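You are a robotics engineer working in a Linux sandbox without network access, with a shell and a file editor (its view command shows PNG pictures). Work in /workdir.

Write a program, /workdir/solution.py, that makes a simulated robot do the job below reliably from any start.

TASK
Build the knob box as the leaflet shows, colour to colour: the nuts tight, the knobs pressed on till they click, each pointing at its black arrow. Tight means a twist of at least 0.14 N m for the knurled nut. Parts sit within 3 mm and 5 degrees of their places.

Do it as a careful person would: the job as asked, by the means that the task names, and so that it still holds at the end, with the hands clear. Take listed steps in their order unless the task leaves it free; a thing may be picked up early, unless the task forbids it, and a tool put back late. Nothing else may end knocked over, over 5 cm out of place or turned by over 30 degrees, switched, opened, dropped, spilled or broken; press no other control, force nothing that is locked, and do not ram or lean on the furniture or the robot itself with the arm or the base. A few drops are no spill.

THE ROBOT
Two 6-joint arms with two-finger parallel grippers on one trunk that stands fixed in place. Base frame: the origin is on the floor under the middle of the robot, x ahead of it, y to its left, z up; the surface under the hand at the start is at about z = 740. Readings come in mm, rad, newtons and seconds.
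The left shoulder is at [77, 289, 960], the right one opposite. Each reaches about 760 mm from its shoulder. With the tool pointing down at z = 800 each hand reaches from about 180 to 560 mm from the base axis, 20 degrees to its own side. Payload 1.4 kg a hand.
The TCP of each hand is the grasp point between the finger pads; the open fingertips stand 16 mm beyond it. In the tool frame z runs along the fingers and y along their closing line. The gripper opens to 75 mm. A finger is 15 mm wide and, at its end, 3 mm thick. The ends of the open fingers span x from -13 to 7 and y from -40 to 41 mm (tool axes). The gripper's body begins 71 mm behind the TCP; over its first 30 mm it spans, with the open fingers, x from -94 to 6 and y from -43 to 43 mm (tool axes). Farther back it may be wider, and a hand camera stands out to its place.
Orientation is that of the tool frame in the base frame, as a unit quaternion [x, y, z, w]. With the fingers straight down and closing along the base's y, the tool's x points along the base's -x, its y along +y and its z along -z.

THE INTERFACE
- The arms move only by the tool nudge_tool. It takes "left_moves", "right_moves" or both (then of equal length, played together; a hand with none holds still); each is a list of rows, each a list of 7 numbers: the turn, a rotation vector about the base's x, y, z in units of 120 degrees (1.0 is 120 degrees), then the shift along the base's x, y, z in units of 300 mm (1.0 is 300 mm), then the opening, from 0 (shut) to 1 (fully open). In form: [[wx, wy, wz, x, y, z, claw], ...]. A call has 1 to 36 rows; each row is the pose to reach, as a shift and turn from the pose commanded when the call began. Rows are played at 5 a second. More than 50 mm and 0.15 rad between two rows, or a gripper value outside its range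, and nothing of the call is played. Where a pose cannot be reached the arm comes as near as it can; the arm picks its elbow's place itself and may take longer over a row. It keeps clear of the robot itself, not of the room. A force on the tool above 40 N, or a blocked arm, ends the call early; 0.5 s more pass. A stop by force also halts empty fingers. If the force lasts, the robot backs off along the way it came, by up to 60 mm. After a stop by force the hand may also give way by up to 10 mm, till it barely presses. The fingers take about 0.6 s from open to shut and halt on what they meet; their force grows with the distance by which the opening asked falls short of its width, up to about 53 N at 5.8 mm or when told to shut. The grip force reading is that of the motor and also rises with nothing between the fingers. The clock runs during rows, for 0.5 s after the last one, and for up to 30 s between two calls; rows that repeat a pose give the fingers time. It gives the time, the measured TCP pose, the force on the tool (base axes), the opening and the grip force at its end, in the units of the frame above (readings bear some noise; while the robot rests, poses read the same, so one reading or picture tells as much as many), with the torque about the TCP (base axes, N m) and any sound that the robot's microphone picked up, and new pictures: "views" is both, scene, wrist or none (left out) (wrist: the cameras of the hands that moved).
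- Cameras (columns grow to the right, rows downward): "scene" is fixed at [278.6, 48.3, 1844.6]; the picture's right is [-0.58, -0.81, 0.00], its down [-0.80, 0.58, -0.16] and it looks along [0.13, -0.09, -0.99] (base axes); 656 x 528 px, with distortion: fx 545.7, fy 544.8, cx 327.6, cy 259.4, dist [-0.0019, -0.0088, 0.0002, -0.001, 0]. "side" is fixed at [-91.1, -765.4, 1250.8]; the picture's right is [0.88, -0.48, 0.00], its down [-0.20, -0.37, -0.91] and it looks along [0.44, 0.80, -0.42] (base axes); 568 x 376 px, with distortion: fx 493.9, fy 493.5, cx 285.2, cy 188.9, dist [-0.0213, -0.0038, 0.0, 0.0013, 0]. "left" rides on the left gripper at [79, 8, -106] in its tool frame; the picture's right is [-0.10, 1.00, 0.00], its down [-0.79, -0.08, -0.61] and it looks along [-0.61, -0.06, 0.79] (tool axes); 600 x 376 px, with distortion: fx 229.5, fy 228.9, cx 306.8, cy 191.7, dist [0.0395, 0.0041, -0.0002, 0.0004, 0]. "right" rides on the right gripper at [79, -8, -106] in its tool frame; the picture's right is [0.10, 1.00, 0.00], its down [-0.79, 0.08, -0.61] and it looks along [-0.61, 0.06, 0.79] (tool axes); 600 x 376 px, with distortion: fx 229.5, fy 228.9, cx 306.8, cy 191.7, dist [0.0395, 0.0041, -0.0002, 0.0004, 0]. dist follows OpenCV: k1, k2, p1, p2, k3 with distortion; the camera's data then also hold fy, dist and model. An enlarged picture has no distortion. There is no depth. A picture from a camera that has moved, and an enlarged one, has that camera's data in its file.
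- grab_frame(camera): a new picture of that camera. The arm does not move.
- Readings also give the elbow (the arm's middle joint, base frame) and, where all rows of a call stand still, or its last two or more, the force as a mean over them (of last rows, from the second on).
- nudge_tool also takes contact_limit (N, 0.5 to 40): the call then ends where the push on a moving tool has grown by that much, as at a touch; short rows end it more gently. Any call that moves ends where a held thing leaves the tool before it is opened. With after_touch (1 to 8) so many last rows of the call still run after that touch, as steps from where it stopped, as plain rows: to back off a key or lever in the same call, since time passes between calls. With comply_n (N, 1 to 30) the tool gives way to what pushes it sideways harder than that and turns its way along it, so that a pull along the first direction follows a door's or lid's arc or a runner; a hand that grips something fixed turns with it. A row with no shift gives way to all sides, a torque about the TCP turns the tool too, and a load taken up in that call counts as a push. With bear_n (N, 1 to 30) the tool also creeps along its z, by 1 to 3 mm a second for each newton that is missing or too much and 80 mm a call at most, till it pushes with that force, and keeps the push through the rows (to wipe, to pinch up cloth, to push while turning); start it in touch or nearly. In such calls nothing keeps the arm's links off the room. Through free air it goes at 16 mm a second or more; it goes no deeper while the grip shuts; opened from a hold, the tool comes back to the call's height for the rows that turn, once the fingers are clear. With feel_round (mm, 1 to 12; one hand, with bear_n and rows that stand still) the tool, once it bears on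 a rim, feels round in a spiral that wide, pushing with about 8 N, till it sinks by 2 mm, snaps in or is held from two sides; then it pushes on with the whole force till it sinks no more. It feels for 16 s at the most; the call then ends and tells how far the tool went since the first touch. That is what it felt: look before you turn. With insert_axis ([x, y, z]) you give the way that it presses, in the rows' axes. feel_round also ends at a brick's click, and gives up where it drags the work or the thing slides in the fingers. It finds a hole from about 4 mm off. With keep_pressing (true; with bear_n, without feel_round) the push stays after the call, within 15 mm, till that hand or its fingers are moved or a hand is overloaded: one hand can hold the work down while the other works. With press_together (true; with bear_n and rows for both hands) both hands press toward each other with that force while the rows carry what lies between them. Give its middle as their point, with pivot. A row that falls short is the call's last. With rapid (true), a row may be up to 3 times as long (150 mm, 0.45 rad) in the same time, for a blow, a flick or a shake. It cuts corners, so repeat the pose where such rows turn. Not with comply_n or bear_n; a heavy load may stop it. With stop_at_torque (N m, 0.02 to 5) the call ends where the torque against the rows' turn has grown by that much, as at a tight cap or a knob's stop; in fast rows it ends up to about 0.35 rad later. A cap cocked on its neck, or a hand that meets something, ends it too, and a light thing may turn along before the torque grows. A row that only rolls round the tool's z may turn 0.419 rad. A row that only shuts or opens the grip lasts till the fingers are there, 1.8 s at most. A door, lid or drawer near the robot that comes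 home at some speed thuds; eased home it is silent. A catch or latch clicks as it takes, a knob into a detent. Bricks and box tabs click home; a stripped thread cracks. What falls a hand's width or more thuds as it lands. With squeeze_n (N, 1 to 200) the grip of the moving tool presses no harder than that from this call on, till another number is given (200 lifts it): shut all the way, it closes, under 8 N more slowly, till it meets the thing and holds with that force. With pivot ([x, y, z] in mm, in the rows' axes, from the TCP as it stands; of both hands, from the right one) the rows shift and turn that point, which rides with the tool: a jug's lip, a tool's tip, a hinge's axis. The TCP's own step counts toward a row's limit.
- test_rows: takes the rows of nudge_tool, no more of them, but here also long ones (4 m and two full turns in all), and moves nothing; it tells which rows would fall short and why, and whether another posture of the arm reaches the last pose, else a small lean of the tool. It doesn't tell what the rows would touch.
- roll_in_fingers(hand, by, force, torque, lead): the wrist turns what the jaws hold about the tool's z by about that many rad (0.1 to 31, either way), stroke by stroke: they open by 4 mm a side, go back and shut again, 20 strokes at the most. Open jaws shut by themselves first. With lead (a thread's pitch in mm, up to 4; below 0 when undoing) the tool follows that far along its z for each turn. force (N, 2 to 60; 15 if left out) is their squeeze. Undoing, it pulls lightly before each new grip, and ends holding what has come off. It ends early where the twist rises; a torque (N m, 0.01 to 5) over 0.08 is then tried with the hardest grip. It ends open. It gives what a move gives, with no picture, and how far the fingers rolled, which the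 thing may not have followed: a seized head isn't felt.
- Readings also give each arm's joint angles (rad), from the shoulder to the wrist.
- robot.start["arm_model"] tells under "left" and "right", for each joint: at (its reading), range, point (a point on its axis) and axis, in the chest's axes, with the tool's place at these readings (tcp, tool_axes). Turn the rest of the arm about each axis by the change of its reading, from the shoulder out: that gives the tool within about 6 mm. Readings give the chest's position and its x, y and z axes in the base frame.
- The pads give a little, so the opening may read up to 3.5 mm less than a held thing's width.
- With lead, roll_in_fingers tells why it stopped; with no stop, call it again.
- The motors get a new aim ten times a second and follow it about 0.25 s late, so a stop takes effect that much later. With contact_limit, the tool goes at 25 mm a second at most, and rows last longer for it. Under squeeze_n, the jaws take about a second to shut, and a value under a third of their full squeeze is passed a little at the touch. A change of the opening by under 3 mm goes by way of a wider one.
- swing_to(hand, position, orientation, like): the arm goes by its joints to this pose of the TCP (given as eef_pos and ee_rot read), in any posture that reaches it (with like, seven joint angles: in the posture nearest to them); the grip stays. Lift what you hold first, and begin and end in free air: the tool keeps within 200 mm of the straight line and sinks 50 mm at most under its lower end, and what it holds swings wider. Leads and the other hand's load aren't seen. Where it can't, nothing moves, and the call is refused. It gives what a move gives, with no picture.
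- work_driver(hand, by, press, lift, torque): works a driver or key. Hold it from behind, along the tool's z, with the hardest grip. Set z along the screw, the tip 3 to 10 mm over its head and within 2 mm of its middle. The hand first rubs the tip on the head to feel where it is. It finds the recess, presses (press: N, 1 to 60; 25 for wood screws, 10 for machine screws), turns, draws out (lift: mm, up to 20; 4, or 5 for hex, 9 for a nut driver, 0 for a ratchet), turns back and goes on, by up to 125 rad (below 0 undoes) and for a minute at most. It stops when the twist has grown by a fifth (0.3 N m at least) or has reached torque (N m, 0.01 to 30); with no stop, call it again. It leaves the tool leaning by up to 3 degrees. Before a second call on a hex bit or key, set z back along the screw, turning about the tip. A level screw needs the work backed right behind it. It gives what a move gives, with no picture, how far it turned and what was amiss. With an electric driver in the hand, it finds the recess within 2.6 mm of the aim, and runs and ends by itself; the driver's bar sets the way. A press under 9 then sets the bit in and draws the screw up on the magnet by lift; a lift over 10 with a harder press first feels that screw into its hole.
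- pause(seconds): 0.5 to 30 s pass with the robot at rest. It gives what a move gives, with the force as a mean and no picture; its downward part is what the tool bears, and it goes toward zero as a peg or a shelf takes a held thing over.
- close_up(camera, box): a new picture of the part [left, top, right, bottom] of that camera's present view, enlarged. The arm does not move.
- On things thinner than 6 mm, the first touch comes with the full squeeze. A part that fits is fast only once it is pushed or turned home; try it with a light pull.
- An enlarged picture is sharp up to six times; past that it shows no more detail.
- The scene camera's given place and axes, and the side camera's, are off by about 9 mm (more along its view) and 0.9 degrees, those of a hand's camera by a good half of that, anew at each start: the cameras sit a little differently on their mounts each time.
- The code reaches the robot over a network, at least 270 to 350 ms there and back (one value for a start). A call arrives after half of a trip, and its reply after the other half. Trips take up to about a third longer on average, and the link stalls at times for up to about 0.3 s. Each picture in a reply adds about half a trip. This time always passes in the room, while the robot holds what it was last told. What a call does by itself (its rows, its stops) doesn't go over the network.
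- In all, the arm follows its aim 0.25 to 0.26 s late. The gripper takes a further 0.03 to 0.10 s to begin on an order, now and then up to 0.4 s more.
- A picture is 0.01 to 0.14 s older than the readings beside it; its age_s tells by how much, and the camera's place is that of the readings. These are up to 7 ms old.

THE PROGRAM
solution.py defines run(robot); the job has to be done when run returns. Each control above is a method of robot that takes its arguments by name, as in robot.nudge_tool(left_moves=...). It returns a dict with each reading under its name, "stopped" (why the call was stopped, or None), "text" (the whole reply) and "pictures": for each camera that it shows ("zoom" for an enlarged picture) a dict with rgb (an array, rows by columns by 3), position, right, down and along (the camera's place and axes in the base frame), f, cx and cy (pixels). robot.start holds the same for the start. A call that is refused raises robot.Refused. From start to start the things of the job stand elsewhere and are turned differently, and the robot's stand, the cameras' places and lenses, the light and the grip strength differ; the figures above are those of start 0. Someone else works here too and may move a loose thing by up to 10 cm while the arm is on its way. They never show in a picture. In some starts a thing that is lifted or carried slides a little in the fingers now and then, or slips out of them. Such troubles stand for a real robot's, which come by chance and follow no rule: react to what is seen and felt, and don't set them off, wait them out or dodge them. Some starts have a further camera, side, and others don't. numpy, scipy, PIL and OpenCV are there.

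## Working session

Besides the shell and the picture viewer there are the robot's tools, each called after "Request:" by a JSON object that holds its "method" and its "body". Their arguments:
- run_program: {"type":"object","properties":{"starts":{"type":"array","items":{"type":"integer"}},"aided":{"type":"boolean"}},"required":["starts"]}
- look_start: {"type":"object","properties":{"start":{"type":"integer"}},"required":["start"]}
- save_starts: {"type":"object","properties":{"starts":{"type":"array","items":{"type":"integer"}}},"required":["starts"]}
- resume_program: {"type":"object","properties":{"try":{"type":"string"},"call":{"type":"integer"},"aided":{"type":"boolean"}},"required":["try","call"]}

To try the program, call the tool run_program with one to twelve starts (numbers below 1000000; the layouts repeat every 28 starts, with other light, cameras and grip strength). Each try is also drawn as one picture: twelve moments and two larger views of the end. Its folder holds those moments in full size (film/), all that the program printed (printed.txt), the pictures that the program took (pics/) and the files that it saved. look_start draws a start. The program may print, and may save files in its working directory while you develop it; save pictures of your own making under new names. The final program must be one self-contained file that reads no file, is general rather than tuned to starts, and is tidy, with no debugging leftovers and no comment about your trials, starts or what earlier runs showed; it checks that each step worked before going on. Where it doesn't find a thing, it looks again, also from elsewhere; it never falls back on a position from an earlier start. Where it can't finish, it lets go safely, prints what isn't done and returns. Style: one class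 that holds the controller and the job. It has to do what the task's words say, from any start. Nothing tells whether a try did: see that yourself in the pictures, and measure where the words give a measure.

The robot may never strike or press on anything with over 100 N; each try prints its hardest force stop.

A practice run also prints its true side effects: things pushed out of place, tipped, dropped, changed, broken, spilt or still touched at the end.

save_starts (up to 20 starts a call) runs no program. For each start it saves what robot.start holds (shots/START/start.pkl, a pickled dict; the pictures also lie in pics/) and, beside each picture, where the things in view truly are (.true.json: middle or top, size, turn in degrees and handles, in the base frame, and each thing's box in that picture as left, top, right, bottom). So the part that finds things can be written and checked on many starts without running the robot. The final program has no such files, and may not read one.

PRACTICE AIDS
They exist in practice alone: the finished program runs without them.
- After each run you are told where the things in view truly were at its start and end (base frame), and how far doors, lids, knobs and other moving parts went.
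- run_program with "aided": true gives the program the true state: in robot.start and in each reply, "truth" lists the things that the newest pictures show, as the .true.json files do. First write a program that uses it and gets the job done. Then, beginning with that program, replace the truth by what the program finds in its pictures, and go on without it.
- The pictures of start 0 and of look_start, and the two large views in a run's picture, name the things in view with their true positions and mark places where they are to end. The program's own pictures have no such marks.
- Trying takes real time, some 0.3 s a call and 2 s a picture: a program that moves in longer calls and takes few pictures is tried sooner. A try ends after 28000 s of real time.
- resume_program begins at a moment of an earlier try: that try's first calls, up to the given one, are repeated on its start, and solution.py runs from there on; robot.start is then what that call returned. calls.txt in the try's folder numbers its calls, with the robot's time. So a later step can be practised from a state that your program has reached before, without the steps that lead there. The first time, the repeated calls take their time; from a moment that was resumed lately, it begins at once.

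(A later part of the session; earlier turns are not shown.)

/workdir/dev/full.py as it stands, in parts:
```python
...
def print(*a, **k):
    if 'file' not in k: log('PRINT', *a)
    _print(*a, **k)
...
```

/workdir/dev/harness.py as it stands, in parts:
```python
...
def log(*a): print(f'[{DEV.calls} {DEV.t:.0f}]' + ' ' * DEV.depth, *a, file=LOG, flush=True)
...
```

Request:
{"method": "run_program", "body": {"starts": [85,86,87,90,92,94,95,96,97,99,100,101], "aided": true}}

```text
start 85: the program ran to its end; ended at 1916 s after 946 calls; force stops 0; side effects: none; picture: runs/034_start85/film.png
truly, at the start (base frame, mm): knob box case middle [411.0, 58.0, 761.0], turned 83.0 degrees; red potentiometer middle [395.0, 426.0, 764.0], turned 32.0 degrees; yellow potentiometer middle [622.0, 294.0, 769.0], turned -49.0 degrees; green potentiometer middle [621.0, 128.0, 769.0], turned 48.0 degrees; blue potentiometer middle [507.0, 390.0, 769.0], turned 36.0 degrees; front panel middle [543.0, 65.0, 758.0], turned -90.0 degrees; knurled nut middle [418.0, 313.0, 753.0], turned -170.0 degrees; red knob middle [502.0, -143.0, 758.0], turned -141.0 degrees; knurled nut middle [549.0, 294.0, 753.0], turned -101.0 degrees; yellow knob middle [336.0, -75.0, 749.0], turned 81.0 degrees; knurled nut middle [353.0, -187.0, 744.0], turned -73.0 degrees; green knob middle [452.0, -195.0, 758.0], turned 34.0 degrees; knurled nut middle [490.0, -265.0, 753.0], turned -90.0 degrees; blue knob middle [503.0, -97.0, 758.0], turned -110.0 degrees; blue wiping cloth middle [525.0, -438.0, 754.0], its own corners [[651.0, -549.0, 741.0], [653.0, -358.0, 741.0], [401.0, -347.0, 741.0], [395.0, -506.0, 741.0]], 45% lying open; knob project board middle [555.0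, 65.0, 748.0], turned -90.0 degrees
truly, at the end (base frame, mm): knob box case middle [352.0, 1.0, 752.0], turned -90.0 degrees; red potentiometer middle [351.0, 85.0, 768.0], turned -92.0 degrees; yellow potentiometer middle [351.0, 29.0, 768.0], turned -92.0 degrees; green potentiometer middle [351.0, -27.0, 768.0], turned -92.0 degrees; blue potentiometer middle [350.0, -83.0, 768.0], turned -93.0 degrees; front panel middle [352.0, 1.0, 765.0], turned -90.0 degrees; knurled nut middle [355.0, 85.0, 770.0], turned 130.0 degrees; red knob middle [355.0, 85.0, 784.0], turned -90.0 degrees; knurled nut middle [355.0, 29.0, 770.0], turned 140.0 degrees; yellow knob middle [355.0, 29.0, 784.0], turned -90.0 degrees; knurled nut middle [355.0, -27.0, 770.0], turned -70.0 degrees; green knob middle [355.0, -27.0, 784.0], turned -90.0 degrees; knurled nut middle [355.0, -83.0, 770.0], turned -102.0 degrees; blue knob middle [355.0, -83.0, 784.0], turned -90.0 degrees; blue wiping cloth middle [525.0, -438.0, 754.0], its own corners [[651.0, -549.0, 741.0], [653.0, -358.0, 741.0], [401.0, -347.0, 741.0], [395.0, -506.0, 741.0]], 45% lying open
The box is built.

start 86: the program ran to its end; ended at 1976 s after 1020 calls; force stops 0; side effects: none; picture: runs/034_start86/film.png
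truly, at the start (base frame, mm): knob box case middle [402.0, 72.0, 756.0], turned -165.0 degrees; red potentiometer middle [393.0, 167.0, 760.0], turned -124.0 degrees; yellow potentiometer middle [474.0, 481.0, 760.0], turned 141.0 degrees; green potentiometer middle [328.0, 237.0, 760.0], turned -156.0 degrees; blue potentiometer middle [656.0, 217.0, 769.0], turned 118.0 degrees; front panel middle [593.0, 115.0, 758.0], turned -90.0 degrees; knurled nut middle [472.0, 395.0, 753.0], turned 22.0 degrees; red knob middle [574.0, -107.0, 758.0], turned -76.0 degrees; knurled nut middle [537.0, 336.0, 753.0], turned -41.0 degrees; yellow knob middle [516.0, -46.0, 758.0], turned 171.0 degrees; knurled nut middle [444.0, -154.0, 751.0], turned 87.0 degrees; green knob middle [317.0, -27.0, 749.0], turned 64.0 degrees; knurled nut middle [553.0, -163.0, 753.0], turned -90.0 degrees; blue knob middle [593.0, -49.0, 758.0], turned 22.0 degrees; blue wiping cloth middle [575.0, -388.0, 754.0], its own corners [[701.0, -499.0, 741.0], [703.0, -308.0, 741.0], [451.0, -297.0, 741.0], [445.0, -456.0, 741.0]], 45% lying open; knob project board middle [605.0, 115.0, 748.0], turned -90.0 degrees
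truly, at the end (base frame, mm): knob box case middle [347.0, -5.0, 752.0], turned -91.0 degrees; red potentiometer middle [348.0, 79.0, 768.0], turned -93.0 degrees; yellow potentiometer middle [346.0, 23.0, 768.0], turned -93.0 degrees; green potentiometer middle [345.0, -33.0, 768.0], turned -94.0 degrees; blue potentiometer middle [344.0, -89.0, 768.0], turned -94.0 degrees; front panel middle [347.0, -5.0, 765.0], turned -92.0 degrees; knurled nut middle [352.0, 79.0, 770.0], turned -40.0 degrees; red knob middle [352.0, 79.0, 784.0], turned -92.0 degrees; knurled nut middle [351.0, 23.0, 770.0], turned -48.0 degrees; yellow knob middle [351.0, 23.0, 784.0], turned -92.0 degrees; knurled nut middle [350.0, -33.0, 770.0], turned -30.0 degrees; green knob middle [350.0, -33.0, 784.0], turned -91.0 degrees; knurled nut middle [348.0, -89.0, 770.0], turned 22.0 degrees; blue knob middle [348.0, -89.0, 784.0], turned -92.0 degrees; blue wiping cloth middle [575.0, -388.0, 754.0], its own corners [[701.0, -499.0, 741.0], [703.0, -308.0, 741.0], [451.0, -297.0, 741.0], [445.0, -456.0, 741.0]], 45% lying open
The box is built.

start 87: the program ran to its end; ended at 1736 s after 853 calls; force stops 0; side effects: none; picture: runs/034_start87/film.png
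truly, at the start (base frame, mm): knob box case middle [342.0, -25.0, 752.0], turned -90.0 degrees; red potentiometer middle [642.0, 73.0, 769.0], turned -60.0 degrees; yellow potentiometer middle [593.0, 223.0, 769.0], turned -163.0 degrees; green potentiometer middle [391.0, 209.0, 765.0], turned 110.0 degrees; blue potentiometer middle [602.0, 280.0, 769.0], turned 44.0 degrees; front panel middle [543.0, -35.0, 758.0], turned -90.0 degrees; knurled nut middle [450.0, 208.0, 753.0], turned 33.0 degrees; red knob middle [524.0, -288.0, 758.0], turned -121.0 degrees; knurled nut middle [526.0, 294.0, 753.0], turned 37.0 degrees; yellow knob middle [313.0, -181.0, 749.0], turned -134.0 degrees; knurled nut middle [466.0, -325.0, 753.0], turned 87.0 degrees; green knob middle [394.0, -214.0, 753.0], turned 95.0 degrees; knurled nut middle [519.0, -352.0, 753.0], turned 59.0 degrees; blue knob middle [503.0, -197.0, 758.0], turned -110.0 degrees; knob project board middle [555.0, -35.0, 748.0], turned -90.0 degrees
truly, at the end (base frame, mm): knob box case middle [342.0, -25.0, 752.0], turned -90.0 degrees; red potentiometer middle [340.0, 59.0, 768.0], turned -92.0 degrees; yellow potentiometer middle [341.0, 3.0, 768.0], turned -92.0 degrees; green potentiometer middle [341.0, -53.0, 768.0], turned -92.0 degrees; blue potentiometer middle [341.0, -109.0, 768.0], turned -92.0 degrees; front panel middle [342.0, -25.0, 765.0], turned -90.0 degrees; knurled nut middle [345.0, 3.0, 770.0], turned -38.0 degrees; red knob middle [345.0, 59.0, 784.0], turned -89.0 degrees; knurled nut middle [345.0, 59.0, 770.0], turned -98.0 degrees; yellow knob middle [345.0, 3.0, 784.0], turned -89.0 degrees; knurled nut middle [345.0, -53.0, 770.0], turned 90.0 degrees; green knob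 middle [345.0, -53.0, 784.0], turned -90.0 degrees; knurled nut middle [345.0, -110.0, 770.0], turned 115.0 degrees; blue knob middle [345.0, -110.0, 784.0], turned -90.0 degrees; blue wiping cloth middle [525.0, -538.0, 754.0], its own corners [[651.0, -649.0, 741.0], [653.0, -458.0, 741.0], [401.0, -447.0, 741.0], [395.0, -606.0, 741.0]], 45% lying open
The box is built.

start 90: the program ran to its end; ended at 1861 s after 967 calls; force stops 0; side effects: none; picture: runs/034_start90/film.png
truly, at the start (base frame, mm): knob box case middle [412.0, -1.0, 756.0], turned 66.0 degrees; red potentiometer middle [281.0, 209.0, 760.0], turned -5.0 degrees; yellow potentiometer middle [371.0, 173.0, 760.0], turned -54.0 degrees; green potentiometer middle [528.0, -100.0, 769.0], turned -109.0 degrees; blue potentiometer middle [517.0, 360.0, 769.0], turned 143.0 degrees; front panel middle [593.0, 15.0, 758.0], turned -90.0 degrees; knurled nut middle [460.0, 262.0, 753.0], turned -145.0 degrees; red knob middle [541.0, -278.0, 758.0], turned -84.0 degrees; knurled nut middle [525.0, 270.0, 753.0], turned 3.0 degrees; yellow knob middle [479.0, -150.0, 758.0], turned -44.0 degrees; knurled nut middle [422.0, -305.0, 744.0], turned 144.0 degrees; green knob middle [374.0, -151.0, 749.0], turned 147.0 degrees; knurled nut middle [562.0, -320.0, 753.0], turned 149.0 degrees; blue knob middle [528.0, -147.0, 758.0], turned 48.0 degrees; knob project board middle [605.0, 15.0, 748.0], turned -90.0 degrees
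truly, at the end (base frame, mm): knob box case middle [342.0, 2.0, 752.0], turned -90.0 degrees; red potentiometer middle [340.0, 86.0, 768.0], turned -91.0 degrees; yellow potentiometer middle [341.0, 29.0, 768.0], turned -92.0 degrees; green potentiometer middle [341.0, -26.0, 768.0], turned -92.0 degrees; blue potentiometer middle [341.0, -83.0, 768.0], turned -92.0 degrees; front panel middle [342.0, 2.0, 765.0], turned -89.0 degrees; knurled nut middle [345.0, 29.0, 770.0], turned 151.0 degrees; red knob middle [344.0, 86.0, 784.0], turned -89.0 degrees; knurled nut middle [344.0, 86.0, 770.0], turned -68.0 degrees; yellow knob middle [345.0, 29.0, 784.0], turned -90.0 degrees; knurled nut middle [345.0, -27.0, 770.0], turned 147.0 degrees; green knob middle [345.0, -27.0, 784.0], turned -89.0 degrees; knurled nut middle [346.0, -83.0, 770.0], turned -94.0 degrees; blue knob middle [346.0, -83.0, 784.0], turned -89.0 degrees; blue wiping cloth middle [575.0, -488.0, 754.0], its own corners [[701.0, -599.0, 741.0], [703.0, -408.0, 741.0], [451.0, -397.0, 741.0], [445.0, -556.0, 741.0]], 45% lying open
Mishap: the box is not where it was
The box is built.

start 92: the program ran to its end; ended at 2035 s after 1052 calls; force stops 0; side effects: none; picture: runs/034_start92/film.png
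truly, at the start (base frame, mm): knob box case middle [413.0, 31.0, 757.0], turned -17.0 degrees; red potentiometer middle [625.0, 128.0, 769.0], turned 47.0 degrees; yellow potentiometer middle [439.0, 322.0, 763.0], turned -52.0 degrees; green potentiometer middle [693.0, -118.0, 769.0], turned -42.0 degrees; blue potentiometer middle [378.0, 152.0, 760.0], turned -142.0 degrees; front panel middle [593.0, -35.0, 758.0], turned -90.0 degrees; knurled nut middle [477.0, 265.0, 753.0], turned 92.0 degrees; red knob middle [593.0, -248.0, 758.0], turned -43.0 degrees; knurled nut middle [603.0, 304.0, 753.0], turned 162.0 degrees; yellow knob middle [507.0, -152.0, 758.0], turned 0.0 degrees; knurled nut middle [446.0, -321.0, 748.0], turned 160.0 degrees; green knob middle [485.0, -246.0, 758.0], turned 53.0 degrees; knurled nut middle [596.0, -369.0, 753.0], turned 175.0 degrees; blue knob middle [553.0, -197.0, 758.0], turned -110.0 degrees; blue wiping cloth middle [575.0, -538.0, 754.0], its own corners [[701.0, -649.0, 741.0], [703.0, -458.0, 741.0], [451.0, -447.0, 741.0], [445.0, -606.0, 741.0]], 45% lying open
truly, at the end (base frame, mm): knob box case middle [338.0, 6.0, 752.0], turned -89.0 degrees; red potentiometer middle [336.0, 90.0, 768.0], turned -91.0 degrees; yellow potentiometer middle [337.0, 34.0, 768.0], turned -91.0 degrees; green potentiometer middle [337.0, -22.0, 768.0], turned -92.0 degrees; blue potentiometer middle [338.0, -78.0, 768.0], turned -92.0 degrees; front panel middle [339.0, 6.0, 765.0], turned -89.0 degrees; knurled nut middle [341.0, 34.0, 770.0], turned 35.0 degrees; red knob middle [341.0, 90.0, 784.0], turned -90.0 degrees; knurled nut middle [341.0, 90.0, 770.0], turned 37.0 degrees; yellow knob middle [341.0, 34.0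, 784.0], turned -89.0 degrees; knurled nut middle [342.0, -22.0, 770.0], turned -174.0 degrees; green knob middle [342.0, -22.0, 784.0], turned -88.0 degrees; knurled nut middle [342.0, -78.0, 770.0], turned 167.0 degrees; blue knob middle [342.0, -78.0, 784.0], turned -90.0 degrees
Mishap: the fingers shut to 0.0 mm on the yellow pot
Mishap: the fingers shut to 0.0 mm on the red nut
Mishap: stopped in row 11 (right hand): the held thing left the tool; the commanded pose is now the measured one
The box is built.

start 94: the program ran to its end; ended at 1809 s after 951 calls; force stops 0; side effects: none; picture: runs/034_start94/film.png
truly, at the start (base frame, mm): knob box case middle [366.0, -58.0, 757.0], turned -130.0 degrees; red potentiometer middle [546.0, 371.0, 760.0], turned -18.0 degrees; yellow potentiometer middle [430.0, 134.0, 769.0], turned -6.0 degrees; green potentiometer middle [330.0, 142.0, 760.0], turned 39.0 degrees; blue potentiometer middle [430.0, 246.0, 769.0], turned 93.0 degrees; front panel middle [543.0, -37.0, 758.0], turned -90.0 degrees; knurled nut middle [233.0, 199.0, 744.0], turned 17.0 degrees; red knob middle [577.0, -229.0, 758.0], turned -139.0 degrees; knurled nut middle [480.0, 258.0, 753.0], turned 93.0 degrees; yellow knob middle [446.0, -198.0, 758.0], turned -140.0 degrees; knurled nut middle [447.0, -379.0, 753.0], turned -136.0 degrees; green knob middle [449.0, -274.0, 758.0], turned 6.0 degrees; knurled nut middle [520.0, -361.0, 753.0], turned 77.0 degrees; blue knob middle [504.0, -199.0, 758.0], turned -110.0 degrees; knob project board middle [555.0, -37.0, 748.0], turned -90.0 degrees; blue wiping cloth middle [525.0, -538.0, 754.0], its own corners [[651.0, -649.0, 741.0], [653.0, -458.0,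 741.0], [401.0, -447.0, 741.0], [395.0, -606.0, 741.0]], 45% lying open
truly, at the end (base frame, mm): knob box case middle [338.0, 1.0, 752.0], turned -90.0 degrees; red potentiometer middle [337.0, 85.0, 768.0], turned -92.0 degrees; yellow potentiometer middle [337.0, 29.0, 768.0], turned -92.0 degrees; green potentiometer middle [336.0, -27.0, 768.0], turned -91.0 degrees; blue potentiometer middle [337.0, -83.0, 768.0], turned -93.0 degrees; front panel middle [338.0, 1.0, 765.0], turned -90.0 degrees; knurled nut middle [341.0, 29.0, 770.0], turned 4.0 degrees; red knob middle [341.0, 85.0, 784.0], turned -91.0 degrees; knurled nut middle [341.0, 85.0, 770.0], turned 15.0 degrees; yellow knob middle [341.0, 29.0, 784.0], turned -90.0 degrees; knurled nut middle [341.0, -83.0, 770.0], turned -29.0 degrees; green knob middle [341.0, -27.0, 784.0], turned -89.0 degrees; knurled nut middle [341.0, -27.0, 770.0], turned 15.0 degrees; blue knob middle [341.0, -83.0, 784.0], turned -90.0 degrees; blue wiping cloth middle [525.0, -538.0, 754.0], its own corners [[651.0, -649.0, 741.0], [653.0, -458.0, 741.0], [401.0, -447.0, 741.0], [395.0, -606.0, 741.0]], 45% lying open
The box is built.

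start 95: the program ran to its end; ended at 1991 s after 981 calls; force stops 0; side effects: none; picture: runs/034_start95/film.png
truly, at the start (base frame, mm): knob box case middle [405.0, 50.0, 756.0], turned 158.0 degrees; red potentiometer middle [634.0, 344.0, 769.0], turned 64.0 degrees; yellow potentiometer middle [484.0, 378.0, 765.0], turned 128.0 degrees; green potentiometer middle [492.0, -45.0, 769.0], turned -88.0 degrees; blue potentiometer middle [694.0, 137.0, 769.0], turned -101.0 degrees; front panel middle [593.0, 15.0, 758.0], turned -90.0 degrees; knurled nut middle [465.0, 302.0, 753.0], turned 8.0 degrees; red knob middle [595.0, -172.0, 758.0], turned -163.0 degrees; knurled nut middle [625.0, 276.0, 753.0], turned 0.0 degrees; yellow knob middle [446.0, -124.0, 754.0], turned -14.0 degrees; knurled nut middle [352.0, -238.0, 744.0], turned -179.0 degrees; green knob middle [432.0, -224.0, 752.0], turned 98.0 degrees; knurled nut middle [534.0, -291.0, 753.0], turned -31.0 degrees; blue knob middle [553.0, -147.0, 758.0], turned -110.0 degrees; knob project board middle [605.0, 15.0, 748.0], turned -90.0 degrees; blue wiping cloth middle [575.0, -488.0, 754.0], its own corners [[701.0, -599.0, 741.0], [703.0, -408.0, 741.0], [451.0, -397.0, 741.0], [445.0, -556.0, 741.0]], 45% lying open
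truly, at the end (base frame, mm): knob box case middle [336.0, -3.0, 752.0], turned -90.0 degrees; red potentiometer middle [335.0, 81.0, 768.0], turned -93.0 degrees; yellow potentiometer middle [335.0, 25.0, 768.0], turned -93.0 degrees; green potentiometer middle [334.0, -31.0, 768.0], turned -93.0 degrees; blue potentiometer middle [334.0, -87.0, 768.0], turned -93.0 degrees; front panel middle [336.0, -3.0, 765.0], turned -90.0 degrees; knurled nut middle [340.0, 81.0, 770.0], turned -56.0 degrees; red knob middle [340.0, 81.0, 784.0], turned -90.0 degrees; knurled nut middle [339.0, 25.0, 770.0], turned -58.0 degrees; yellow knob middle [339.0, 25.0, 784.0], turned -90.0 degrees; knurled nut middle [339.0, -31.0, 770.0], turned 159.0 degrees; green knob middle [339.0, -31.0, 784.0], turned -90.0 degrees; knurled nut middle [339.0, -87.0, 770.0], turned -113.0 degrees; blue knob middle [339.0, -87.0, 784.0], turned -89.0 degrees
Mishap: stopped in row 10 (left hand): the held thing left the tool; the commanded pose is now the measured one
The box is built.

start 96: the program ran to its end; ended at 1864 s after 927 calls; force stops 0; side effects: none; picture: runs/034_start96/film.png
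truly, at the start (base frame, mm): knob box case middle [450.0, 15.0, 761.0], turned -90.0 degrees; red potentiometer middle [343.0, 132.0, 760.0], turned 156.0 degrees; yellow potentiometer middle [641.0, -45.0, 769.0], turned 140.0 degrees; green potentiometer middle [557.0, 399.0, 760.0], turned 14.0 degrees; blue potentiometer middle [606.0, 67.0, 769.0], turned 21.0 degrees; front panel middle [543.0, 15.0, 758.0], turned -90.0 degrees; knurled nut middle [329.0, 225.0, 744.0], turned 64.0 degrees; red knob middle [557.0, -183.0, 758.0], turned 115.0 degrees; knurled nut middle [501.0, 424.0, 744.0], turned 161.0 degrees; yellow knob middle [367.0, -137.0, 749.0], turned -93.0 degrees; knurled nut middle [413.0, -230.0, 753.0], turned -102.0 degrees; green knob middle [266.0, -109.0, 749.0], turned 179.0 degrees; knurled nut middle [549.0, -250.0, 753.0], turned -104.0 degrees; blue knob middle [503.0, -147.0, 758.0], turned -110.0 degrees; blue wiping cloth middle [525.0, -488.0, 754.0], its own corners [[651.0, -599.0, 741.0], [653.0, -408.0, 741.0], [401.0, -397.0, 741.0], [395.0, -555.0, 741.0]], 45% lying open; knob project board middle [555.0, 15.0, 748.0], turned -90.0 degrees
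truly, at the end (base frame, mm): knob box case middle [336.0, -1.0, 752.0], turned -91.0 degrees; red potentiometer middle [336.0, 83.0, 768.0], turned -93.0 degrees; yellow potentiometer middle [335.0, 27.0, 768.0], turned -93.0 degrees; green potentiometer middle [334.0, -29.0, 768.0], turned -93.0 degrees; blue potentiometer middle [333.0, -85.0, 768.0], turned -94.0 degrees; front panel middle [336.0, 0.0, 765.0], turned -91.0 degrees; knurled nut middle [339.0, 27.0, 770.0], turned -1.0 degrees; red knob middle [340.0, 83.0, 784.0], turned -90.0 degrees; knurled nut middle [340.0, 83.0, 770.0], turned 86.0 degrees; yellow knob middle [339.0, 27.0, 784.0], turned -89.0 degrees; knurled nut middle [338.0, -29.0, 770.0], turned -113.0 degrees; green knob middle [338.0, -29.0, 784.0], turned -91.0 degrees; knurled nut middle [338.0, -85.0, 770.0], turned -60.0 degrees; blue knob middle [338.0, -85.0, 784.0], turned -91.0 degrees; blue wiping cloth middle [525.0, -488.0, 754.0], its own corners [[651.0, -599.0, 741.0], [653.0, -408.0, 741.0], [401.0, -397.0, 741.0], [395.0, -555.0, 741.0]], 45% lying open
The box is built.

start 97: the program ran to its end; ended at 1919 s after 1047 calls; force stops 0; side effects: none; picture: runs/034_start97/film.png
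truly, at the start (base frame, mm): knob box case middle [379.0, 52.0, 752.0], turned 96.0 degrees; red potentiometer middle [503.0, -16.0, 769.0], turned -89.0 degrees; yellow potentiometer middle [686.0, 71.0, 769.0], turned 68.0 degrees; green potentiometer middle [626.0, 234.0, 769.0], turned 45.0 degrees; blue potentiometer middle [529.0, 344.0, 769.0], turned -40.0 degrees; front panel middle [593.0, 15.0, 758.0], turned -90.0 degrees; knurled nut middle [451.0, 267.0, 750.0], turned -158.0 degrees; red knob middle [584.0, -237.0, 758.0], turned -99.0 degrees; knurled nut middle [565.0, 295.0, 753.0], turned -90.0 degrees; yellow knob middle [502.0, -152.0, 758.0], turned 175.0 degrees; knurled nut middle [419.0, -292.0, 744.0], turned 178.0 degrees; green knob middle [486.0, -247.0, 758.0], turned -110.0 degrees; knurled nut middle [625.0, -311.0, 753.0], turned -32.0 degrees; blue knob middle [553.0, -147.0, 758.0], turned -110.0 degrees; blue wiping cloth middle [575.0, -488.0, 754.0], its own corners [[701.0, -599.0, 741.0], [703.0, -408.0, 741.0], [451.0, -397.0, 741.0], [445.0, -556.0, 741.0]], 45% lying open; knob project board middle [605.0, 15.0, 748.0], turned -90.0 degrees
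truly, at the end (base frame, mm): knob box case middle [337.0, 2.0, 752.0], turned -90.0 degrees; red potentiometer middle [337.0, 86.0, 768.0], turned -93.0 degrees; yellow potentiometer middle [336.0, 30.0, 768.0], turned -92.0 degrees; green potentiometer middle [336.0, -26.0, 768.0], turned -93.0 degrees; blue potentiometer middle [336.0, -82.0, 768.0], turned -93.0 degrees; front panel middle [338.0, 2.0, 765.0], turned -90.0 degrees; knurled nut middle [341.0, 30.0, 770.0], turned 97.0 degrees; red knob middle [341.0, 86.0, 784.0], turned -90.0 degrees; knurled nut middle [341.0, 86.0, 770.0], turned 89.0 degrees; yellow knob middle [341.0, 30.0, 784.0], turned -91.0 degrees; knurled nut middle [341.0, -26.0, 770.0], turned 180.0 degrees; green knob middle [341.0, -26.0, 784.0], turned -90.0 degrees; knurled nut middle [341.0, -83.0, 770.0], turned -45.0 degrees; blue knob middle [341.0, -83.0, 784.0], turned -90.0 degrees
Mishap: the blue pot is not where it was
Mishap: no hand can get at the yellow nut
Mishap: no hand can get at the yellow nut
The box is built.

start 99: the program ran to its end; ended at 1929 s after 968 calls; force stops 0; side effects: none; picture: runs/034_start99/film.png
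truly, at the start (base frame, mm): knob box case middle [500.0, 15.0, 761.0], turned -90.0 degrees; red potentiometer middle [503.0, 205.0, 769.0], turned -15.0 degrees; yellow potentiometer middle [609.0, 255.0, 769.0], turned -51.0 degrees; green potentiometer middle [305.0, 124.0, 760.0], turned -104.0 degrees; blue potentiometer middle [687.0, 113.0, 769.0], turned 85.0 degrees; front panel middle [593.0, 15.0, 758.0], turned -90.0 degrees; knurled nut middle [444.0, 349.0, 750.0], turned -83.0 degrees; red knob middle [542.0, -258.0, 758.0], turned 174.0 degrees; knurled nut middle [531.0, 352.0, 753.0], turned 7.0 degrees; yellow knob middle [386.0, -105.0, 749.0], turned 2.0 degrees; knurled nut middle [471.0, -283.0, 753.0], turned -107.0 degrees; green knob middle [367.0, -193.0, 749.0], turned -167.0 degrees; knurled nut middle [567.0, -303.0, 753.0], turned 96.0 degrees; blue knob middle [599.0, -182.0, 758.0], turned -129.0 degrees; knob project board middle [605.0, 15.0, 748.0], turned -90.0 degrees
truly, at the end (base frame, mm): knob box case middle [353.0, 5.0, 752.0], turned -90.0 degrees; red potentiometer middle [352.0, 89.0, 768.0], turned -90.0 degrees; yellow potentiometer middle [352.0, 33.0, 768.0], turned -91.0 degrees; green potentiometer middle [352.0, -23.0, 768.0], turned -92.0 degrees; blue potentiometer middle [353.0, -79.0, 768.0], turned -92.0 degrees; front panel middle [354.0, 5.0, 765.0], turned -89.0 degrees; knurled nut middle [356.0, 33.0, 770.0], turned -146.0 degrees; red knob middle [357.0, 89.0, 784.0], turned -91.0 degrees; knurled nut middle [357.0, 89.0, 770.0], turned -127.0 degrees; yellow knob middle [356.0, 33.0, 784.0], turned -89.0 degrees; knurled nut middle [357.0, -23.0, 770.0], turned -122.0 degrees; green knob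 middle [357.0, -23.0, 784.0], turned -90.0 degrees; knurled nut middle [357.0, -79.0, 770.0], turned -152.0 degrees; blue knob middle [357.0, -79.0, 784.0], turned -90.0 degrees; blue wiping cloth middle [575.0, -488.0, 754.0], its own corners [[701.0, -599.0, 741.0], [703.0, -408.0, 741.0], [451.0, -397.0, 741.0], [445.0, -556.0, 741.0]], 45% lying open
The box is built.

start 100: the program ran to its end; ended at 1898 s after 989 calls; force stops 0; side effects: none; picture: runs/034_start100/film.png
truly, at the start (base frame, mm): knob box case middle [414.0, 36.0, 757.0], turned 49.0 degrees; red potentiometer middle [663.0, -10.0, 769.0], turned 78.0 degrees; yellow potentiometer middle [477.0, 316.0, 769.0], turned -156.0 degrees; green potentiometer middle [395.0, 178.0, 760.0], turned -13.0 degrees; blue potentiometer middle [584.0, 348.0, 769.0], turned -93.0 degrees; front panel middle [593.0, 15.0, 758.0], turned -90.0 degrees; knurled nut middle [448.0, 371.0, 748.0], turned -95.0 degrees; red knob middle [553.0, -205.0, 758.0], turned -55.0 degrees; knurled nut middle [604.0, 305.0, 753.0], turned 73.0 degrees; yellow knob middle [392.0, -118.0, 749.0], turned 64.0 degrees; knurled nut middle [538.0, -280.0, 753.0], turned 19.0 degrees; green knob middle [464.0, -191.0, 758.0], turned 3.0 degrees; knurled nut middle [597.0, -233.0, 753.0], turned -46.0 degrees; blue knob middle [553.0, -147.0, 758.0], turned -110.0 degrees; blue wiping cloth middle [575.0, -488.0, 754.0], its own corners [[701.0, -599.0, 741.0], [703.0, -408.0, 741.0], [451.0, -397.0, 741.0], [445.0, -556.0, 741.0]], 45% lying open
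truly, at the end (base frame, mm): knob box case middle [340.0, 2.0, 752.0], turned -91.0 degrees; red potentiometer middle [340.0, 86.0, 768.0], turned -91.0 degrees; yellow potentiometer middle [339.0, 30.0, 768.0], turned -92.0 degrees; green potentiometer middle [338.0, -27.0, 768.0], turned -93.0 degrees; blue potentiometer middle [338.0, -83.0, 768.0], turned -93.0 degrees; front panel middle [341.0, 1.0, 765.0], turned -91.0 degrees; knurled nut middle [344.0, 86.0, 770.0], turned -156.0 degrees; red knob middle [344.0, 86.0, 784.0], turned -90.0 degrees; knurled nut middle [344.0, 29.0, 770.0], turned 23.0 degrees; yellow knob middle [344.0, 29.0, 784.0], turned -91.0 degrees; knurled nut middle [342.0, -83.0, 770.0], turned -43.0 degrees; green knob middle [343.0, -27.0, 784.0], turned -90.0 degrees; knurled nut middle [343.0, -27.0, 770.0], turned 6.0 degrees; blue knob middle [342.0, -83.0, 784.0], turned -90.0 degrees
Mishap: the case is not where it was
Mishap: stopped in row 15 (left hand): the held thing left the tool; the commanded pose is now the measured one
The box is built.

start 101: the program ran to its end; ended at 1809 s after 913 calls; force stops 0; side effects: none; picture: runs/034_start101/film.png
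truly, at the start (base frame, mm): knob box case middle [415.0, 56.0, 757.0], turned -49.0 degrees; red potentiometer middle [662.0, 295.0, 769.0], turned 76.0 degrees; yellow potentiometer middle [607.0, 347.0, 769.0], turned 159.0 degrees; green potentiometer middle [366.0, 199.0, 760.0], turned -170.0 degrees; blue potentiometer middle [463.0, 231.0, 769.0], turned -32.0 degrees; front panel middle [593.0, 15.0, 758.0], turned -90.0 degrees; knurled nut middle [375.0, 269.0, 744.0], turned -176.0 degrees; red knob middle [616.0, -209.0, 758.0], turned 77.0 degrees; knurled nut middle [530.0, 305.0, 753.0], turned -179.0 degrees; yellow knob middle [472.0, -156.0, 758.0], turned -20.0 degrees; knurled nut middle [445.0, -265.0, 748.0], turned 94.0 degrees; green knob middle [467.0, -209.0, 758.0], turned 128.0 degrees; knurled nut middle [598.0, -311.0, 753.0], turned 149.0 degrees; blue knob middle [594.0, -138.0, 758.0], turned -179.0 degrees; blue wiping cloth middle [575.0, -488.0, 754.0], its own corners [[701.0, -599.0, 741.0], [703.0, -408.0, 741.0], [451.0, -397.0, 741.0], [445.0, -556.0, 741.0]], 45% lying open
truly, at the end (base frame, mm): knob box case middle [348.0, -1.0, 752.0], turned -91.0 degrees; red potentiometer middle [349.0, 83.0, 768.0], turned -93.0 degrees; yellow potentiometer middle [348.0, 27.0, 768.0], turned -92.0 degrees; green potentiometer middle [346.0, -29.0, 768.0], turned -93.0 degrees; blue potentiometer middle [345.0, -85.0, 768.0], turned -93.0 degrees; front panel middle [349.0, -1.0, 765.0], turned -91.0 degrees; knurled nut middle [352.0, 27.0, 770.0], turned 126.0 degrees; red knob middle [353.0, 83.0, 784.0], turned -92.0 degrees; knurled nut middle [353.0, 83.0, 770.0], turned 54.0 degrees; yellow knob middle [352.0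, 27.0, 784.0], turned -91.0 degrees; knurled nut middle [351.0, -29.0, 770.0], turned 83.0 degrees; green knob middle [351.0, -29.0, 784.0], turned -91.0 degrees; knurled nut middle [350.0, -85.0, 770.0], turned 144.0 degrees; blue knob middle [350.0, -85.0, 784.0], turned -91.0 degrees; blue wiping cloth middle [575.0, -488.0, 754.0], its own corners [[701.0, -599.0, 741.0], [703.0, -408.0, 741.0], [451.0, -397.0, 741.0], [445.0, -556.0, 741.0]], 45% lying open
The box is built.
```

```bash
cd /workdir; ./lg 034_start90 260 | grep -B9 -A7 "ERR.*box is not" | cut -c1-260; echo; ./lg 034_start92 300 | grep -B10 -A8 "ERR.*fingers shut" | cut -c1-300
```

```text
[111 259] grip left (0, 30) 7.5 F [-1.2 -0.4 5.1]
[112 264] travel left [342.1 86.3 807.9] miss [-1.5 0.2 0.5 -0. 0.2 -0.]
[113 264] find 0113_090 red pot s0.86 m0.76 n160 t0.34 d [-0.5 -0.2 1.2 -0.5 0.1 0.6] [343.6 84.7 777.5] yaw-88.9 tilt0.6 0.2s
[114 264] find 0114_091 case s0.81 m0.50 n226 t0.21 d [-1.8 -0.4 -0.7 0.3 -0.2 -0.4] [338.2 0.7 739.2] yaw-90.0 tilt0.3 0.5s
[114 264] line_up [2.5 0.4 29.5 -0.5 0.2 1.1]
[122 273] lower [2.5 0.4 29.5] (0.1 -0.2 z22.8 F0) (-0.2 -0.5 z18.2 F0) (-1.5 0.3 z14.4 F1) (-1.7 -0.0 z11.5 F0) (-0.5 0.2 z9.3 F1) (0.1 -0.1 z6.2 F-0) (0.5 -0.2 z4.7 F2) (0.6 -0.3 z4.5 F4) rot [-0.1 0.1 0.4]
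[123 273] find 0123_092 red pot s0.84 m0.74 n153 t0.30 d [-0.1 0. -0.4 0.6 0.1 0.1] [341.8 84.5 752.1] yaw-90.3 tilt0.8 0.2s
[123 273] find 0123_093 red pot s0.83 m0.74 n153 t0.30 d [-0.1 0. -0.5 0.7 0.1 0.1] [341.8 84.5 752.] yaw-90.3 tilt0.8 0.3s
[124 273] find 0124_094 case s0.74 m0.39 n188 t0.21 d [-0.2 -0.8 -0.4 0.1 -0.2 -0.] [338.1 -0.2 739.1] yaw-90.0 tilt0.3 0.5s
[124 273] ERR line_up the box is not where it was
[124 273] PRINT Mishap: the box is not where it was
[124 273] withdraw 
[126 282] travel left [277.2 214.3 784.7] miss [1.1 -0.3 0.1 0.2 -0.1 -0.2]
[132 288] lower [-1.1 0.3 14.9] (-1.2 0.5 z10.3 F1) (-0.8 0.6 z8.3 F1) (1.2 0.4 z4.6 F1) (-1.0 0.7 z1.0 F-1) (0.1 -0.5 z-0.1 F4) (-0.0 -0.6 z-0.2 F6) rot [0.2 -0.2 -0.4]
[134 290] grip left (25,) 25.2 F [-0.4 0. 1.8]
[136 295] travel left [210. 330. 960.] miss [1.7 0.6 0.6 -0.2 -0. -0.1]
[136 295] survey 

[145 312] site_case 
[145 312] fit_in yellow pot
[145 312] pick yellow pot 
[145 312] plan yellow pot left lean 0 w 9 final True [340.7 28.5 745.2] yaw-90.4 tilt0.0
[147 319] travel left [446.7 325.9 817.1] miss [1.3 0.5 -0.3 0. -0.4 0.2]
[148 319] find 0148_097 yellow pot s0.81 m1.09 n282 t0.49 d [-1.5 2.7 -6.5 1.4 1.4 0.2] [455. 315.7 739.7] yaw-52.9 tilt30.0 0.2s
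[148 319] plan yellow pot left lean 0 w 9 final True [340.7 28.5 745.2] yaw-90.4 tilt0.0
[150 323] grip left (15,) 15.2 F [-0.7 0.3 1.6]
[154 327] lower [-0.6 3.4 4.3] (1.0 1.2 z4.2 F2) (-1.0 -1.1 z-3.2 F1) (-1.7 -1.1 z-5.8 F1) (-3.8 -4.1 z-10.4 F0) rot [0.3 -1.2 0.2]
[156 330] grip left (0, 30) 0.0 F [-0.1 -0.5 0.6]
[156 330] ERR pick the fingers shut to 0.0 mm on the yellow pot
[156 330] PRINT Mishap: the fingers shut to 0.0 mm on the yellow pot
[156 330] withdraw 
[157 334] travel left [210. 330. 960.] miss [-0.1 0.9 -1.3 -0.1 0.4 0.1]
[157 334] survey 
[173 334] SURVEY case 342 1 y-90 t0; yellow pot 429 303 y-86 t89; green pot 700 -123 y-43 t0; blue pot 328 210 y-150 t0; panel 597 -42 y-90 t1; red nut 483 259 y-0 t1; yellow nut 449 -328 y-90 t29; green nut 610 297 y0 t0; blue nut 597 -377 y-0 t1; red knob 598 -256 y-44 t11; yellow knob 512 -158 y-
[173 334] CHECK 16 calls ok yellow pot [416.0, 327.0, 752.0] t90; ok yellow nut [446.0, -321.0, 748.0] t29
[173 334] site_case 
[173 334] relocate yellow pot
--
[352 650] site_case 
[352 650] fit_in red nut
[352 650] pick red nut 
[352 650] plan red nut left lean 20 w 21 final False [330. 220. 740.] yaw0.0 tilt0.0
[353 656] travel right [210. -330. 960.] miss [3.8 -0.5 1.7 -0. -0.8 -0.1]
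[354 659] travel left [607.7 296.6 811.7] miss [-0.9 -0.4 -2.2 -0.1 0.2 0.]
[355 659] find 0355_173 red nut s0.74 m1.02 n149 t0.50 d [0.9 4.1 -4.4 0.8 0.9 -0.] [610.8 300.7 744.7] yaw-0.0 tilt0.9 0.1s
[355 659] plan red nut left lean 20 w 21 final False [330. 220. 740.] yaw0.0 tilt0.0
[359 665] lower [0.3 0.8 3.] (-0.1 0.9 z-1.2 F1) (-0.0 1.5 z-1.2 F3) (-0.1 -0.0 z-1.8 F4) rot [-0. -0.2 0.2]
[360 668] grip left (0, 30) 0.0 F [-1.6 0.4 4.1]
[360 668] ERR pick the fingers shut to 0.0 mm on the red nut
[360 668] PRINT Mishap: the fingers shut to 0.0 mm on the red nut
[360 668] withdraw 
[361 672] travel left [210. 330. 960.] miss [-0.2 0.7 -0.9 -0.1 0.7 -0.]
[361 672] survey 
[372 672] SURVEY case 343 2 y-90 t1; red nut 483 259 y-0 t1; yellow nut 449 -328 y-90 t29; green nut 597 -377 y-0 t1; blue nut 541 277 y-0 t0; red knob 598 -256 y-44 t11; yellow knob 512 -158 y-1 t9; green knob 488 -253 y52 t5; blue knob 558 -204 y-110 t9
[372 672] CHECK 11 calls ok yellow nut [446.0, -321.0, 748.0] t29
[372 672] tighten red nut
[372 672] site_case 
```

```bash
cd /workdir && ./lg 034_start97 260 | sed -n '/STEP tighten yellow/,/SEAT yellow nut/p' | grep -v "site_case\|\[210. "
```

```text
[441 810] STEP tighten yellow nut
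[441 810] tighten yellow nut
[441 810] relocate yellow nut
[441 810] pick yellow nut 
[441 810] plan yellow nut left lean 340 w 21 final True [330. 220. 745.2] yaw-90.7 tilt30.0
[442 813] travel left [451.1 263.1 803.7] miss [1.6 0. 0.6 -0.1 -0.2 -0.2]
[443 813] find 0443_221 yellow nut s0.73 m0.97 n146 t0.40 d [4.4 2.7 -7.3 -1.3 1.3 -0.6] [463.4 265.6 740.6] yaw-90.6 tilt49.4 0.1s
[443 813] ERR plan no hand can get at the yellow nut
[443 813] PRINT Mishap: no hand can get at the yellow nut
[443 813] withdraw 
[444 817] survey 
[470 837] travel right [407.9 -261.3 869.3] miss [-0.2 -0.2 -0.5 -0.5 -0.1 0.1]
[471 837] SURVEY case 342 -2 y-90 t1; yellow nut 423 -299 y-0 t1; green nut 459 263 y-91 t51; blue nut 631 -316 y-0 t1; red knob 590 -241 y-99 t1; yellow knob 508 -156 y175 t0; green knob 492 -251 y-110 t0; blue knob 559 -151 y-110 t0
[471 837] CHECK 27 calls ok green nut [451.0, 267.0, 750.0] t49
[471 837] tighten yellow nut
[471 837] relocate yellow nut
[471 837] pick yellow nut 
[471 837] plan yellow nut left lean 340 w 21 final True [330. 220. 745.2] yaw-90.6 tilt30.0
[473 844] travel left [451.1 263.1 803.7] miss [1.3 -0.7 0.2 -0.1 -0.3 -0.]
[474 844] find 0474_283 yellow nut s0.75 m0.95 n146 t0.39 d [4.5 2.7 -7.4 2.8 1.2 -4.5] [463.5 265.5 740.6] yaw-96.3 tilt49.4 0.1s
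[474 844] ERR plan no hand can get at the yellow nut
[474 844] PRINT Mishap: no hand can get at the yellow nut
[474 844] withdraw 
[475 848] survey 
[501 868] travel right [403.5 -339.1 895.6] miss [-0.4 -1.5 0.5 -0. 0.1 -0.2]
[502 868] SURVEY case 342 -2 y-90 t1; yellow nut 421 -299 y0 t1; green nut 459 263 y-90 t50; blue nut 631 -316 y-0 t1; red knob 590 -241 y-100 t1; yellow knob 507 -156 y175 t1; green knob 492 -251 y-110 t0; blue knob 559 -151 y-110 t0
[502 868] CHECK 27 calls ok green nut [451.0, 267.0, 750.0] t49
[502 868] tighten yellow nut
[502 868] relocate yellow nut
[502 868] pick yellow nut 
[502 868] plan yellow nut left lean 350 w 21 final True [330. 220. 745.2] yaw-120.4 tilt30.0
[504 874] travel left [449.9 263.1 802.7] miss [1.4 -0.8 0.5 -0. -0.5 -0.2]
[505 874] find 0505_349 yellow nut s0.72 m0.92 n158 t0.43 d [-1.9 3. -1.5 -0.2 1.8 2.4] [457.3 265.9 746.5] yaw-87.9 tilt48.7 0.1s
[505 874] plan yellow nut left lean 350 w 21 final True [330. 220. 745.2] yaw-117.9 tilt30.0
[506 877] settle [-1.6 -0.3 0.2 0.3 0.2 -0.1]
[507 878] grip left (0, 30) 20.0 F [0. 0. 1.5]
[507 878] put_down left 
[508 882] travel left [322.2 222.4 782.9] miss [2.5 0.3 1.1 -0.1 -0.4 0.4]
[512 887] lower [-2.8 -0. 4.5] (-2.5 0.5 z0.9 F1) (0.0 -0.2 z-1.6 F3) (0.0 -0.2 z-1.8 F8) rot [0. -0.2 0.]
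[514 889] grip left (37,) 36.6 F [0.4 0. 0.3]
[515 890] fit_in yellow nut
[515 890] pick yellow nut 
[515 890] plan yellow nut left lean 0 w 21 final True [345.4 26.2 767.1] yaw-150.4 tilt0.7
[517 895] travel left [330. 220. 801.5] miss [0.3 -0.5 0.6 -0.2 -0.1 -0.1]
[518 895] find 0518_350 yellow nut s0.76 m1.05 n156 t0.52 d [-1.3 -0.9 -1.9 -1.1 -0.3 117.9] [328.7 219.1 738.1] yaw-0.0 tilt0.9 0.1s
[518 895] plan yellow nut left lean 0 w 21 final True [345.4 26.2 767.1] yaw-30.4 tilt0.7
[521 900] lower [-1.1 -0.5 0.3] (-1.5 -0.6 z-1.7 F4) (-1.4 -0.5 z-1.9 F6) rot [-0.1 -0.3 0.2]
[522 902] grip left (0, 30) 20.0 F [0.2 0.3 6.4]
[523 906] travel left [345.2 26.6 826.1] miss [0.5 1.1 0.7 0.2 -0.3 0.]
[524 906] find 0524_351 yellow nut s0.68 m0.88 n109 t0.55 d [-0.6 0.8 0.8 -0.4 -0.1 0.] [344.3 25.8 811.6] yaw-30.4 tilt0.9 0.1s
[524 906] find 0524_352 yellow nut s0.68 m0.88 n109 t0.55 d [-0.6 0.8 0.8 -0.4 -0.1 0.] [344.3 25.8 811.6] yaw-30.4 tilt0.9 0.2s
[525 906] find 0525_353 case s0.75 m0.95 n782 t0.45 d [-2.4 0.3 -1.6 -0.4 -0.3 -0.2] [339.5 -1.3 739.3] yaw-90.6 tilt0.3 0.8s
[525 906] line_up [1.5 -0.9 46.4 -0.2 0.9 0.2]
[538 920] lower [1.5 -0.9 46.4] (1.4 -1.4 z40.7 F1) (0.2 -1.9 z36.3 F1) (-0.8 -1.2 z32.9 F1) (-0.3 -0.2 z29.5 F0) (-0.1 -0.3 z27.2 F-0) (0.1 -0.5 z24.2 F1) (0.2 0.5 z21.0 F1) (-0.7 0.6 z17.0 F1) (0.6 -0.5 z14.1 F0) (0.4 -0.1 z12.3 F1) (-0.5 0.3 z7.5 F1) (-0.5 
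[540 923] grip left (37,) 37.0 F [0.1 0.1 -0.2]
[542 924] find 0542_354 case s0.79 m0.83 n601 t0.39 d [0.8 -0.8 0.6 -0.1 -0.2 0.2] [340.5 -2. 739.8] yaw-90.5 tilt0.3 0.8s
[543 924] find 0543_355 yellow nut s0.59 m0.85 n135 t0.55 d [-0.1 0.5 0.4 -1.2 -1.2 0.9] [343.4 26.5 772.1] yaw-89.6 tilt1.7 0.1s
[543 924] find 0543_356 yellow nut s0.58 m0.84 n136 t0.55 d [-0.2 0.5 0.5 -1.3 -1.4 -3.2] [343.4 26.6 772.3] yaw-93.6 tilt1.9 0.2s
[543 924] SEAT yellow nut True [-0.1 0.5 6.4 -1.2 -1.2 0.9] TRUE [1. 0. 5.5 -134.] tilt 0
```

```bash
cd /workdir && cat tmp/st.py; python3 tmp/st.py 034; python3 - <<'EOF'
import re, glob
for f in sorted(glob.glob('/workdir/runs/0[23][0-9]*/log.txt')):
    if int(f.split('/')[-2][:3]) < 28: continue
    L = open(f).read().split('\n')
    for i, l in enumerate(L):
        m = re.search(r'find \S+ \w+ pot .* tilt([\d.]+)', l)
        if m and 10 < float(m.group(1)) < 45 and 'plan' in L[i + 1] and 'grip' in L[i + 2]:
            print(f.split('/')[-2], m.group(1), re.search(r'lean \S+', L[i + 1]).group(0), re.sub(' +', ' ', L[i + 3])[10:200], L[i + 4].split(')')[-1][:6])
EOF
```

```text
import glob,re,sys,collections
for kind in ('pot','panel','nut','knob'):
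    out=[]
    for f in sorted(sum((glob.glob(f'runs/{r}_start*/log.txt') for r in sys.argv[1:]),[])):
        t=open(f).read(); s=''
        for blk in re.split(r'\] +fit_in ',t)[1:]:
            if kind not in blk.split('\n')[0]: continue
            blk=re.split(r'SEAT|PRINT',blk)[0]
            s+=str(blk.count(' wiggle '))+('!' if 'does not go down' in blk else '?' if 'ERR' in blk else '')
        out.append(f.split('/')[1][-2:]+':'+s)
    print(kind,' '.join(out))
pot 00:0000 01:0000 85:0000 86:0000 87:0000 90:0?0000 92:00?000 94:0000 95:0000 96:0000 97:0000?0 99:0000
panel 00:0?0 01:1 85:1 86:1 87:0 90:0 92:1 94:1 95:2 96:0 97:0 99:0
nut 00:0000 01:0000 85:0000 86:0001 87:0000 90:0000 92:0?0000 94:0000 95:00?000 96:0000 97:0000 99:0000
knob 00:0000 01:0100 85:0000 86:0000 87:0000 90:0100 92:00?000 94:0000 95:0000 96:0000 97:0000 99:0000
028_start11 20.3 lean 10  lower [-1.4 0.2 1.9] (-1.4 -0.7 z0.5 F1) (-1.2 -0.5 z0.2 F2) (-0.9 -0.3 z0.0 F3) (-0.8 0.0 z0.0 F5) rot [ 0.1 -0.2 0.1]  7.0 F
028_start3 25.1 lean 0 lower [-3.5 0.5 1.7] (-3.7 0.8 z-0.8 F3) (-3.4 1.1 z-1.6 F9) rot [-0.1 -0.6 0. ]  7.5 F
028_start3 23.7 lean 0 lower [-2.5 0.3 3.3] (-4.4 1.1 z-1.1 F2) (-5.0 -0.7 z-1.6 F5) rot [-0.1 -0.8 0.2]  7.5 F
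028_start6 40.2 lean 10 lower [ 0.1 -0.8 3.9] (-0.2 -1.1 z1.3 F-0) (-0.2 -0.9 z-0.0 F4) (-1.1 -0.1 z-0.1 F4) rot [-0.4 -0.6 -0.1]  7.2 F
029_start60 32.5 lean 0 lower [-2.5 -0.3 3.6] (-4.6 -1.5 z-0.7 F4) (-4.3 -1.4 z-1.1 F6) rot [ 0.3 -1. -0.5]  7.4 F
029_start61 21.8 lean 0 lower [-2. -0.5 2.7] (-1.4 0.2 z-0.3 F0) (-1.3 -0.4 z-1.0 F3) (-1.3 -0.3 z-1.4 F7) rot [ 0.1 -0.4 -0.3]  7.4 F
029_start63 21.2 lean 0 lower [-1.2 2.1 3.3] (-1.2 1.7 z1.0 F1) (-0.7 1.3 z-0.5 F4) (-0.6 1.4 z-0.6 F7) rot [-0.2 -0.2 -0.2]  7.4 F
032_start62 21.7 lean 0 lower [-0.6 -1. 3.3] (-2.2 -0.1 z-0.9 F0) (-2.0 -0.7 z-1.2 F4) rot [-0.5 -0.5 0.4]  7.2 F
032_start64 30.4 lean 0 lower [-1.4 1.9 2.8] (-0.7 0.6 z0.3 F1) (-0.7 2.4 z-2.1 F3) (-0.5 1.7 z-2.1 F4) rot [-0.1 0.1 -0.3]  7.3 F
032_start74 29.9 lean 0 lower [-2.3 -0.7 1.8] (-1.6 -1.8 z-0.1 F2) (-1.8 -1.9 z-0.9 F3) (-1.4 -1.4 z-1.1 F7) rot [ 0.1 -0.1 0.3]  7.3 F
034_start85 23.3 lean 0 lower [-0.1 -1.6 3.5] (0.2 -0.8 z1.5 F0) (0.2 -0.8 z-0.3 F4) (0.3 -0.8 z-0.6 F4) rot [0.3 0.5 0.3]  7.4 F
034_start87 25.1 lean 0 lower [-1.4 0.5 2.1] (-1.3 1.2 z-0.6 F2) (-1.2 1.3 z-1.1 F6) rot [-0.3 -0.2 0.3]  7.3 F
034_start92 30.0 lean 0 lower [-0.6 3.4 4.3] (1.0 1.2 z4.2 F2) (-1.0 -1.1 z-3.2 F1) (-1.7 -1.1 z-5.8 F1) (-3.8 -4.1 z-10.4 F0) rot [ 0.3 -1.2 0.2]  0.0 F
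034_start95 20.4 lean 10 lower [-2.4 0.2 2.6] (-3.6 0.1 z0.3 F1) (-2.4 0.8 z-0.1 F2) (-1.6 0.6 z-0.6 F3) (-1.4 0.3 z-0.8 F5) rot [ 0.1 -0.5 0.3]  7.2 F
```

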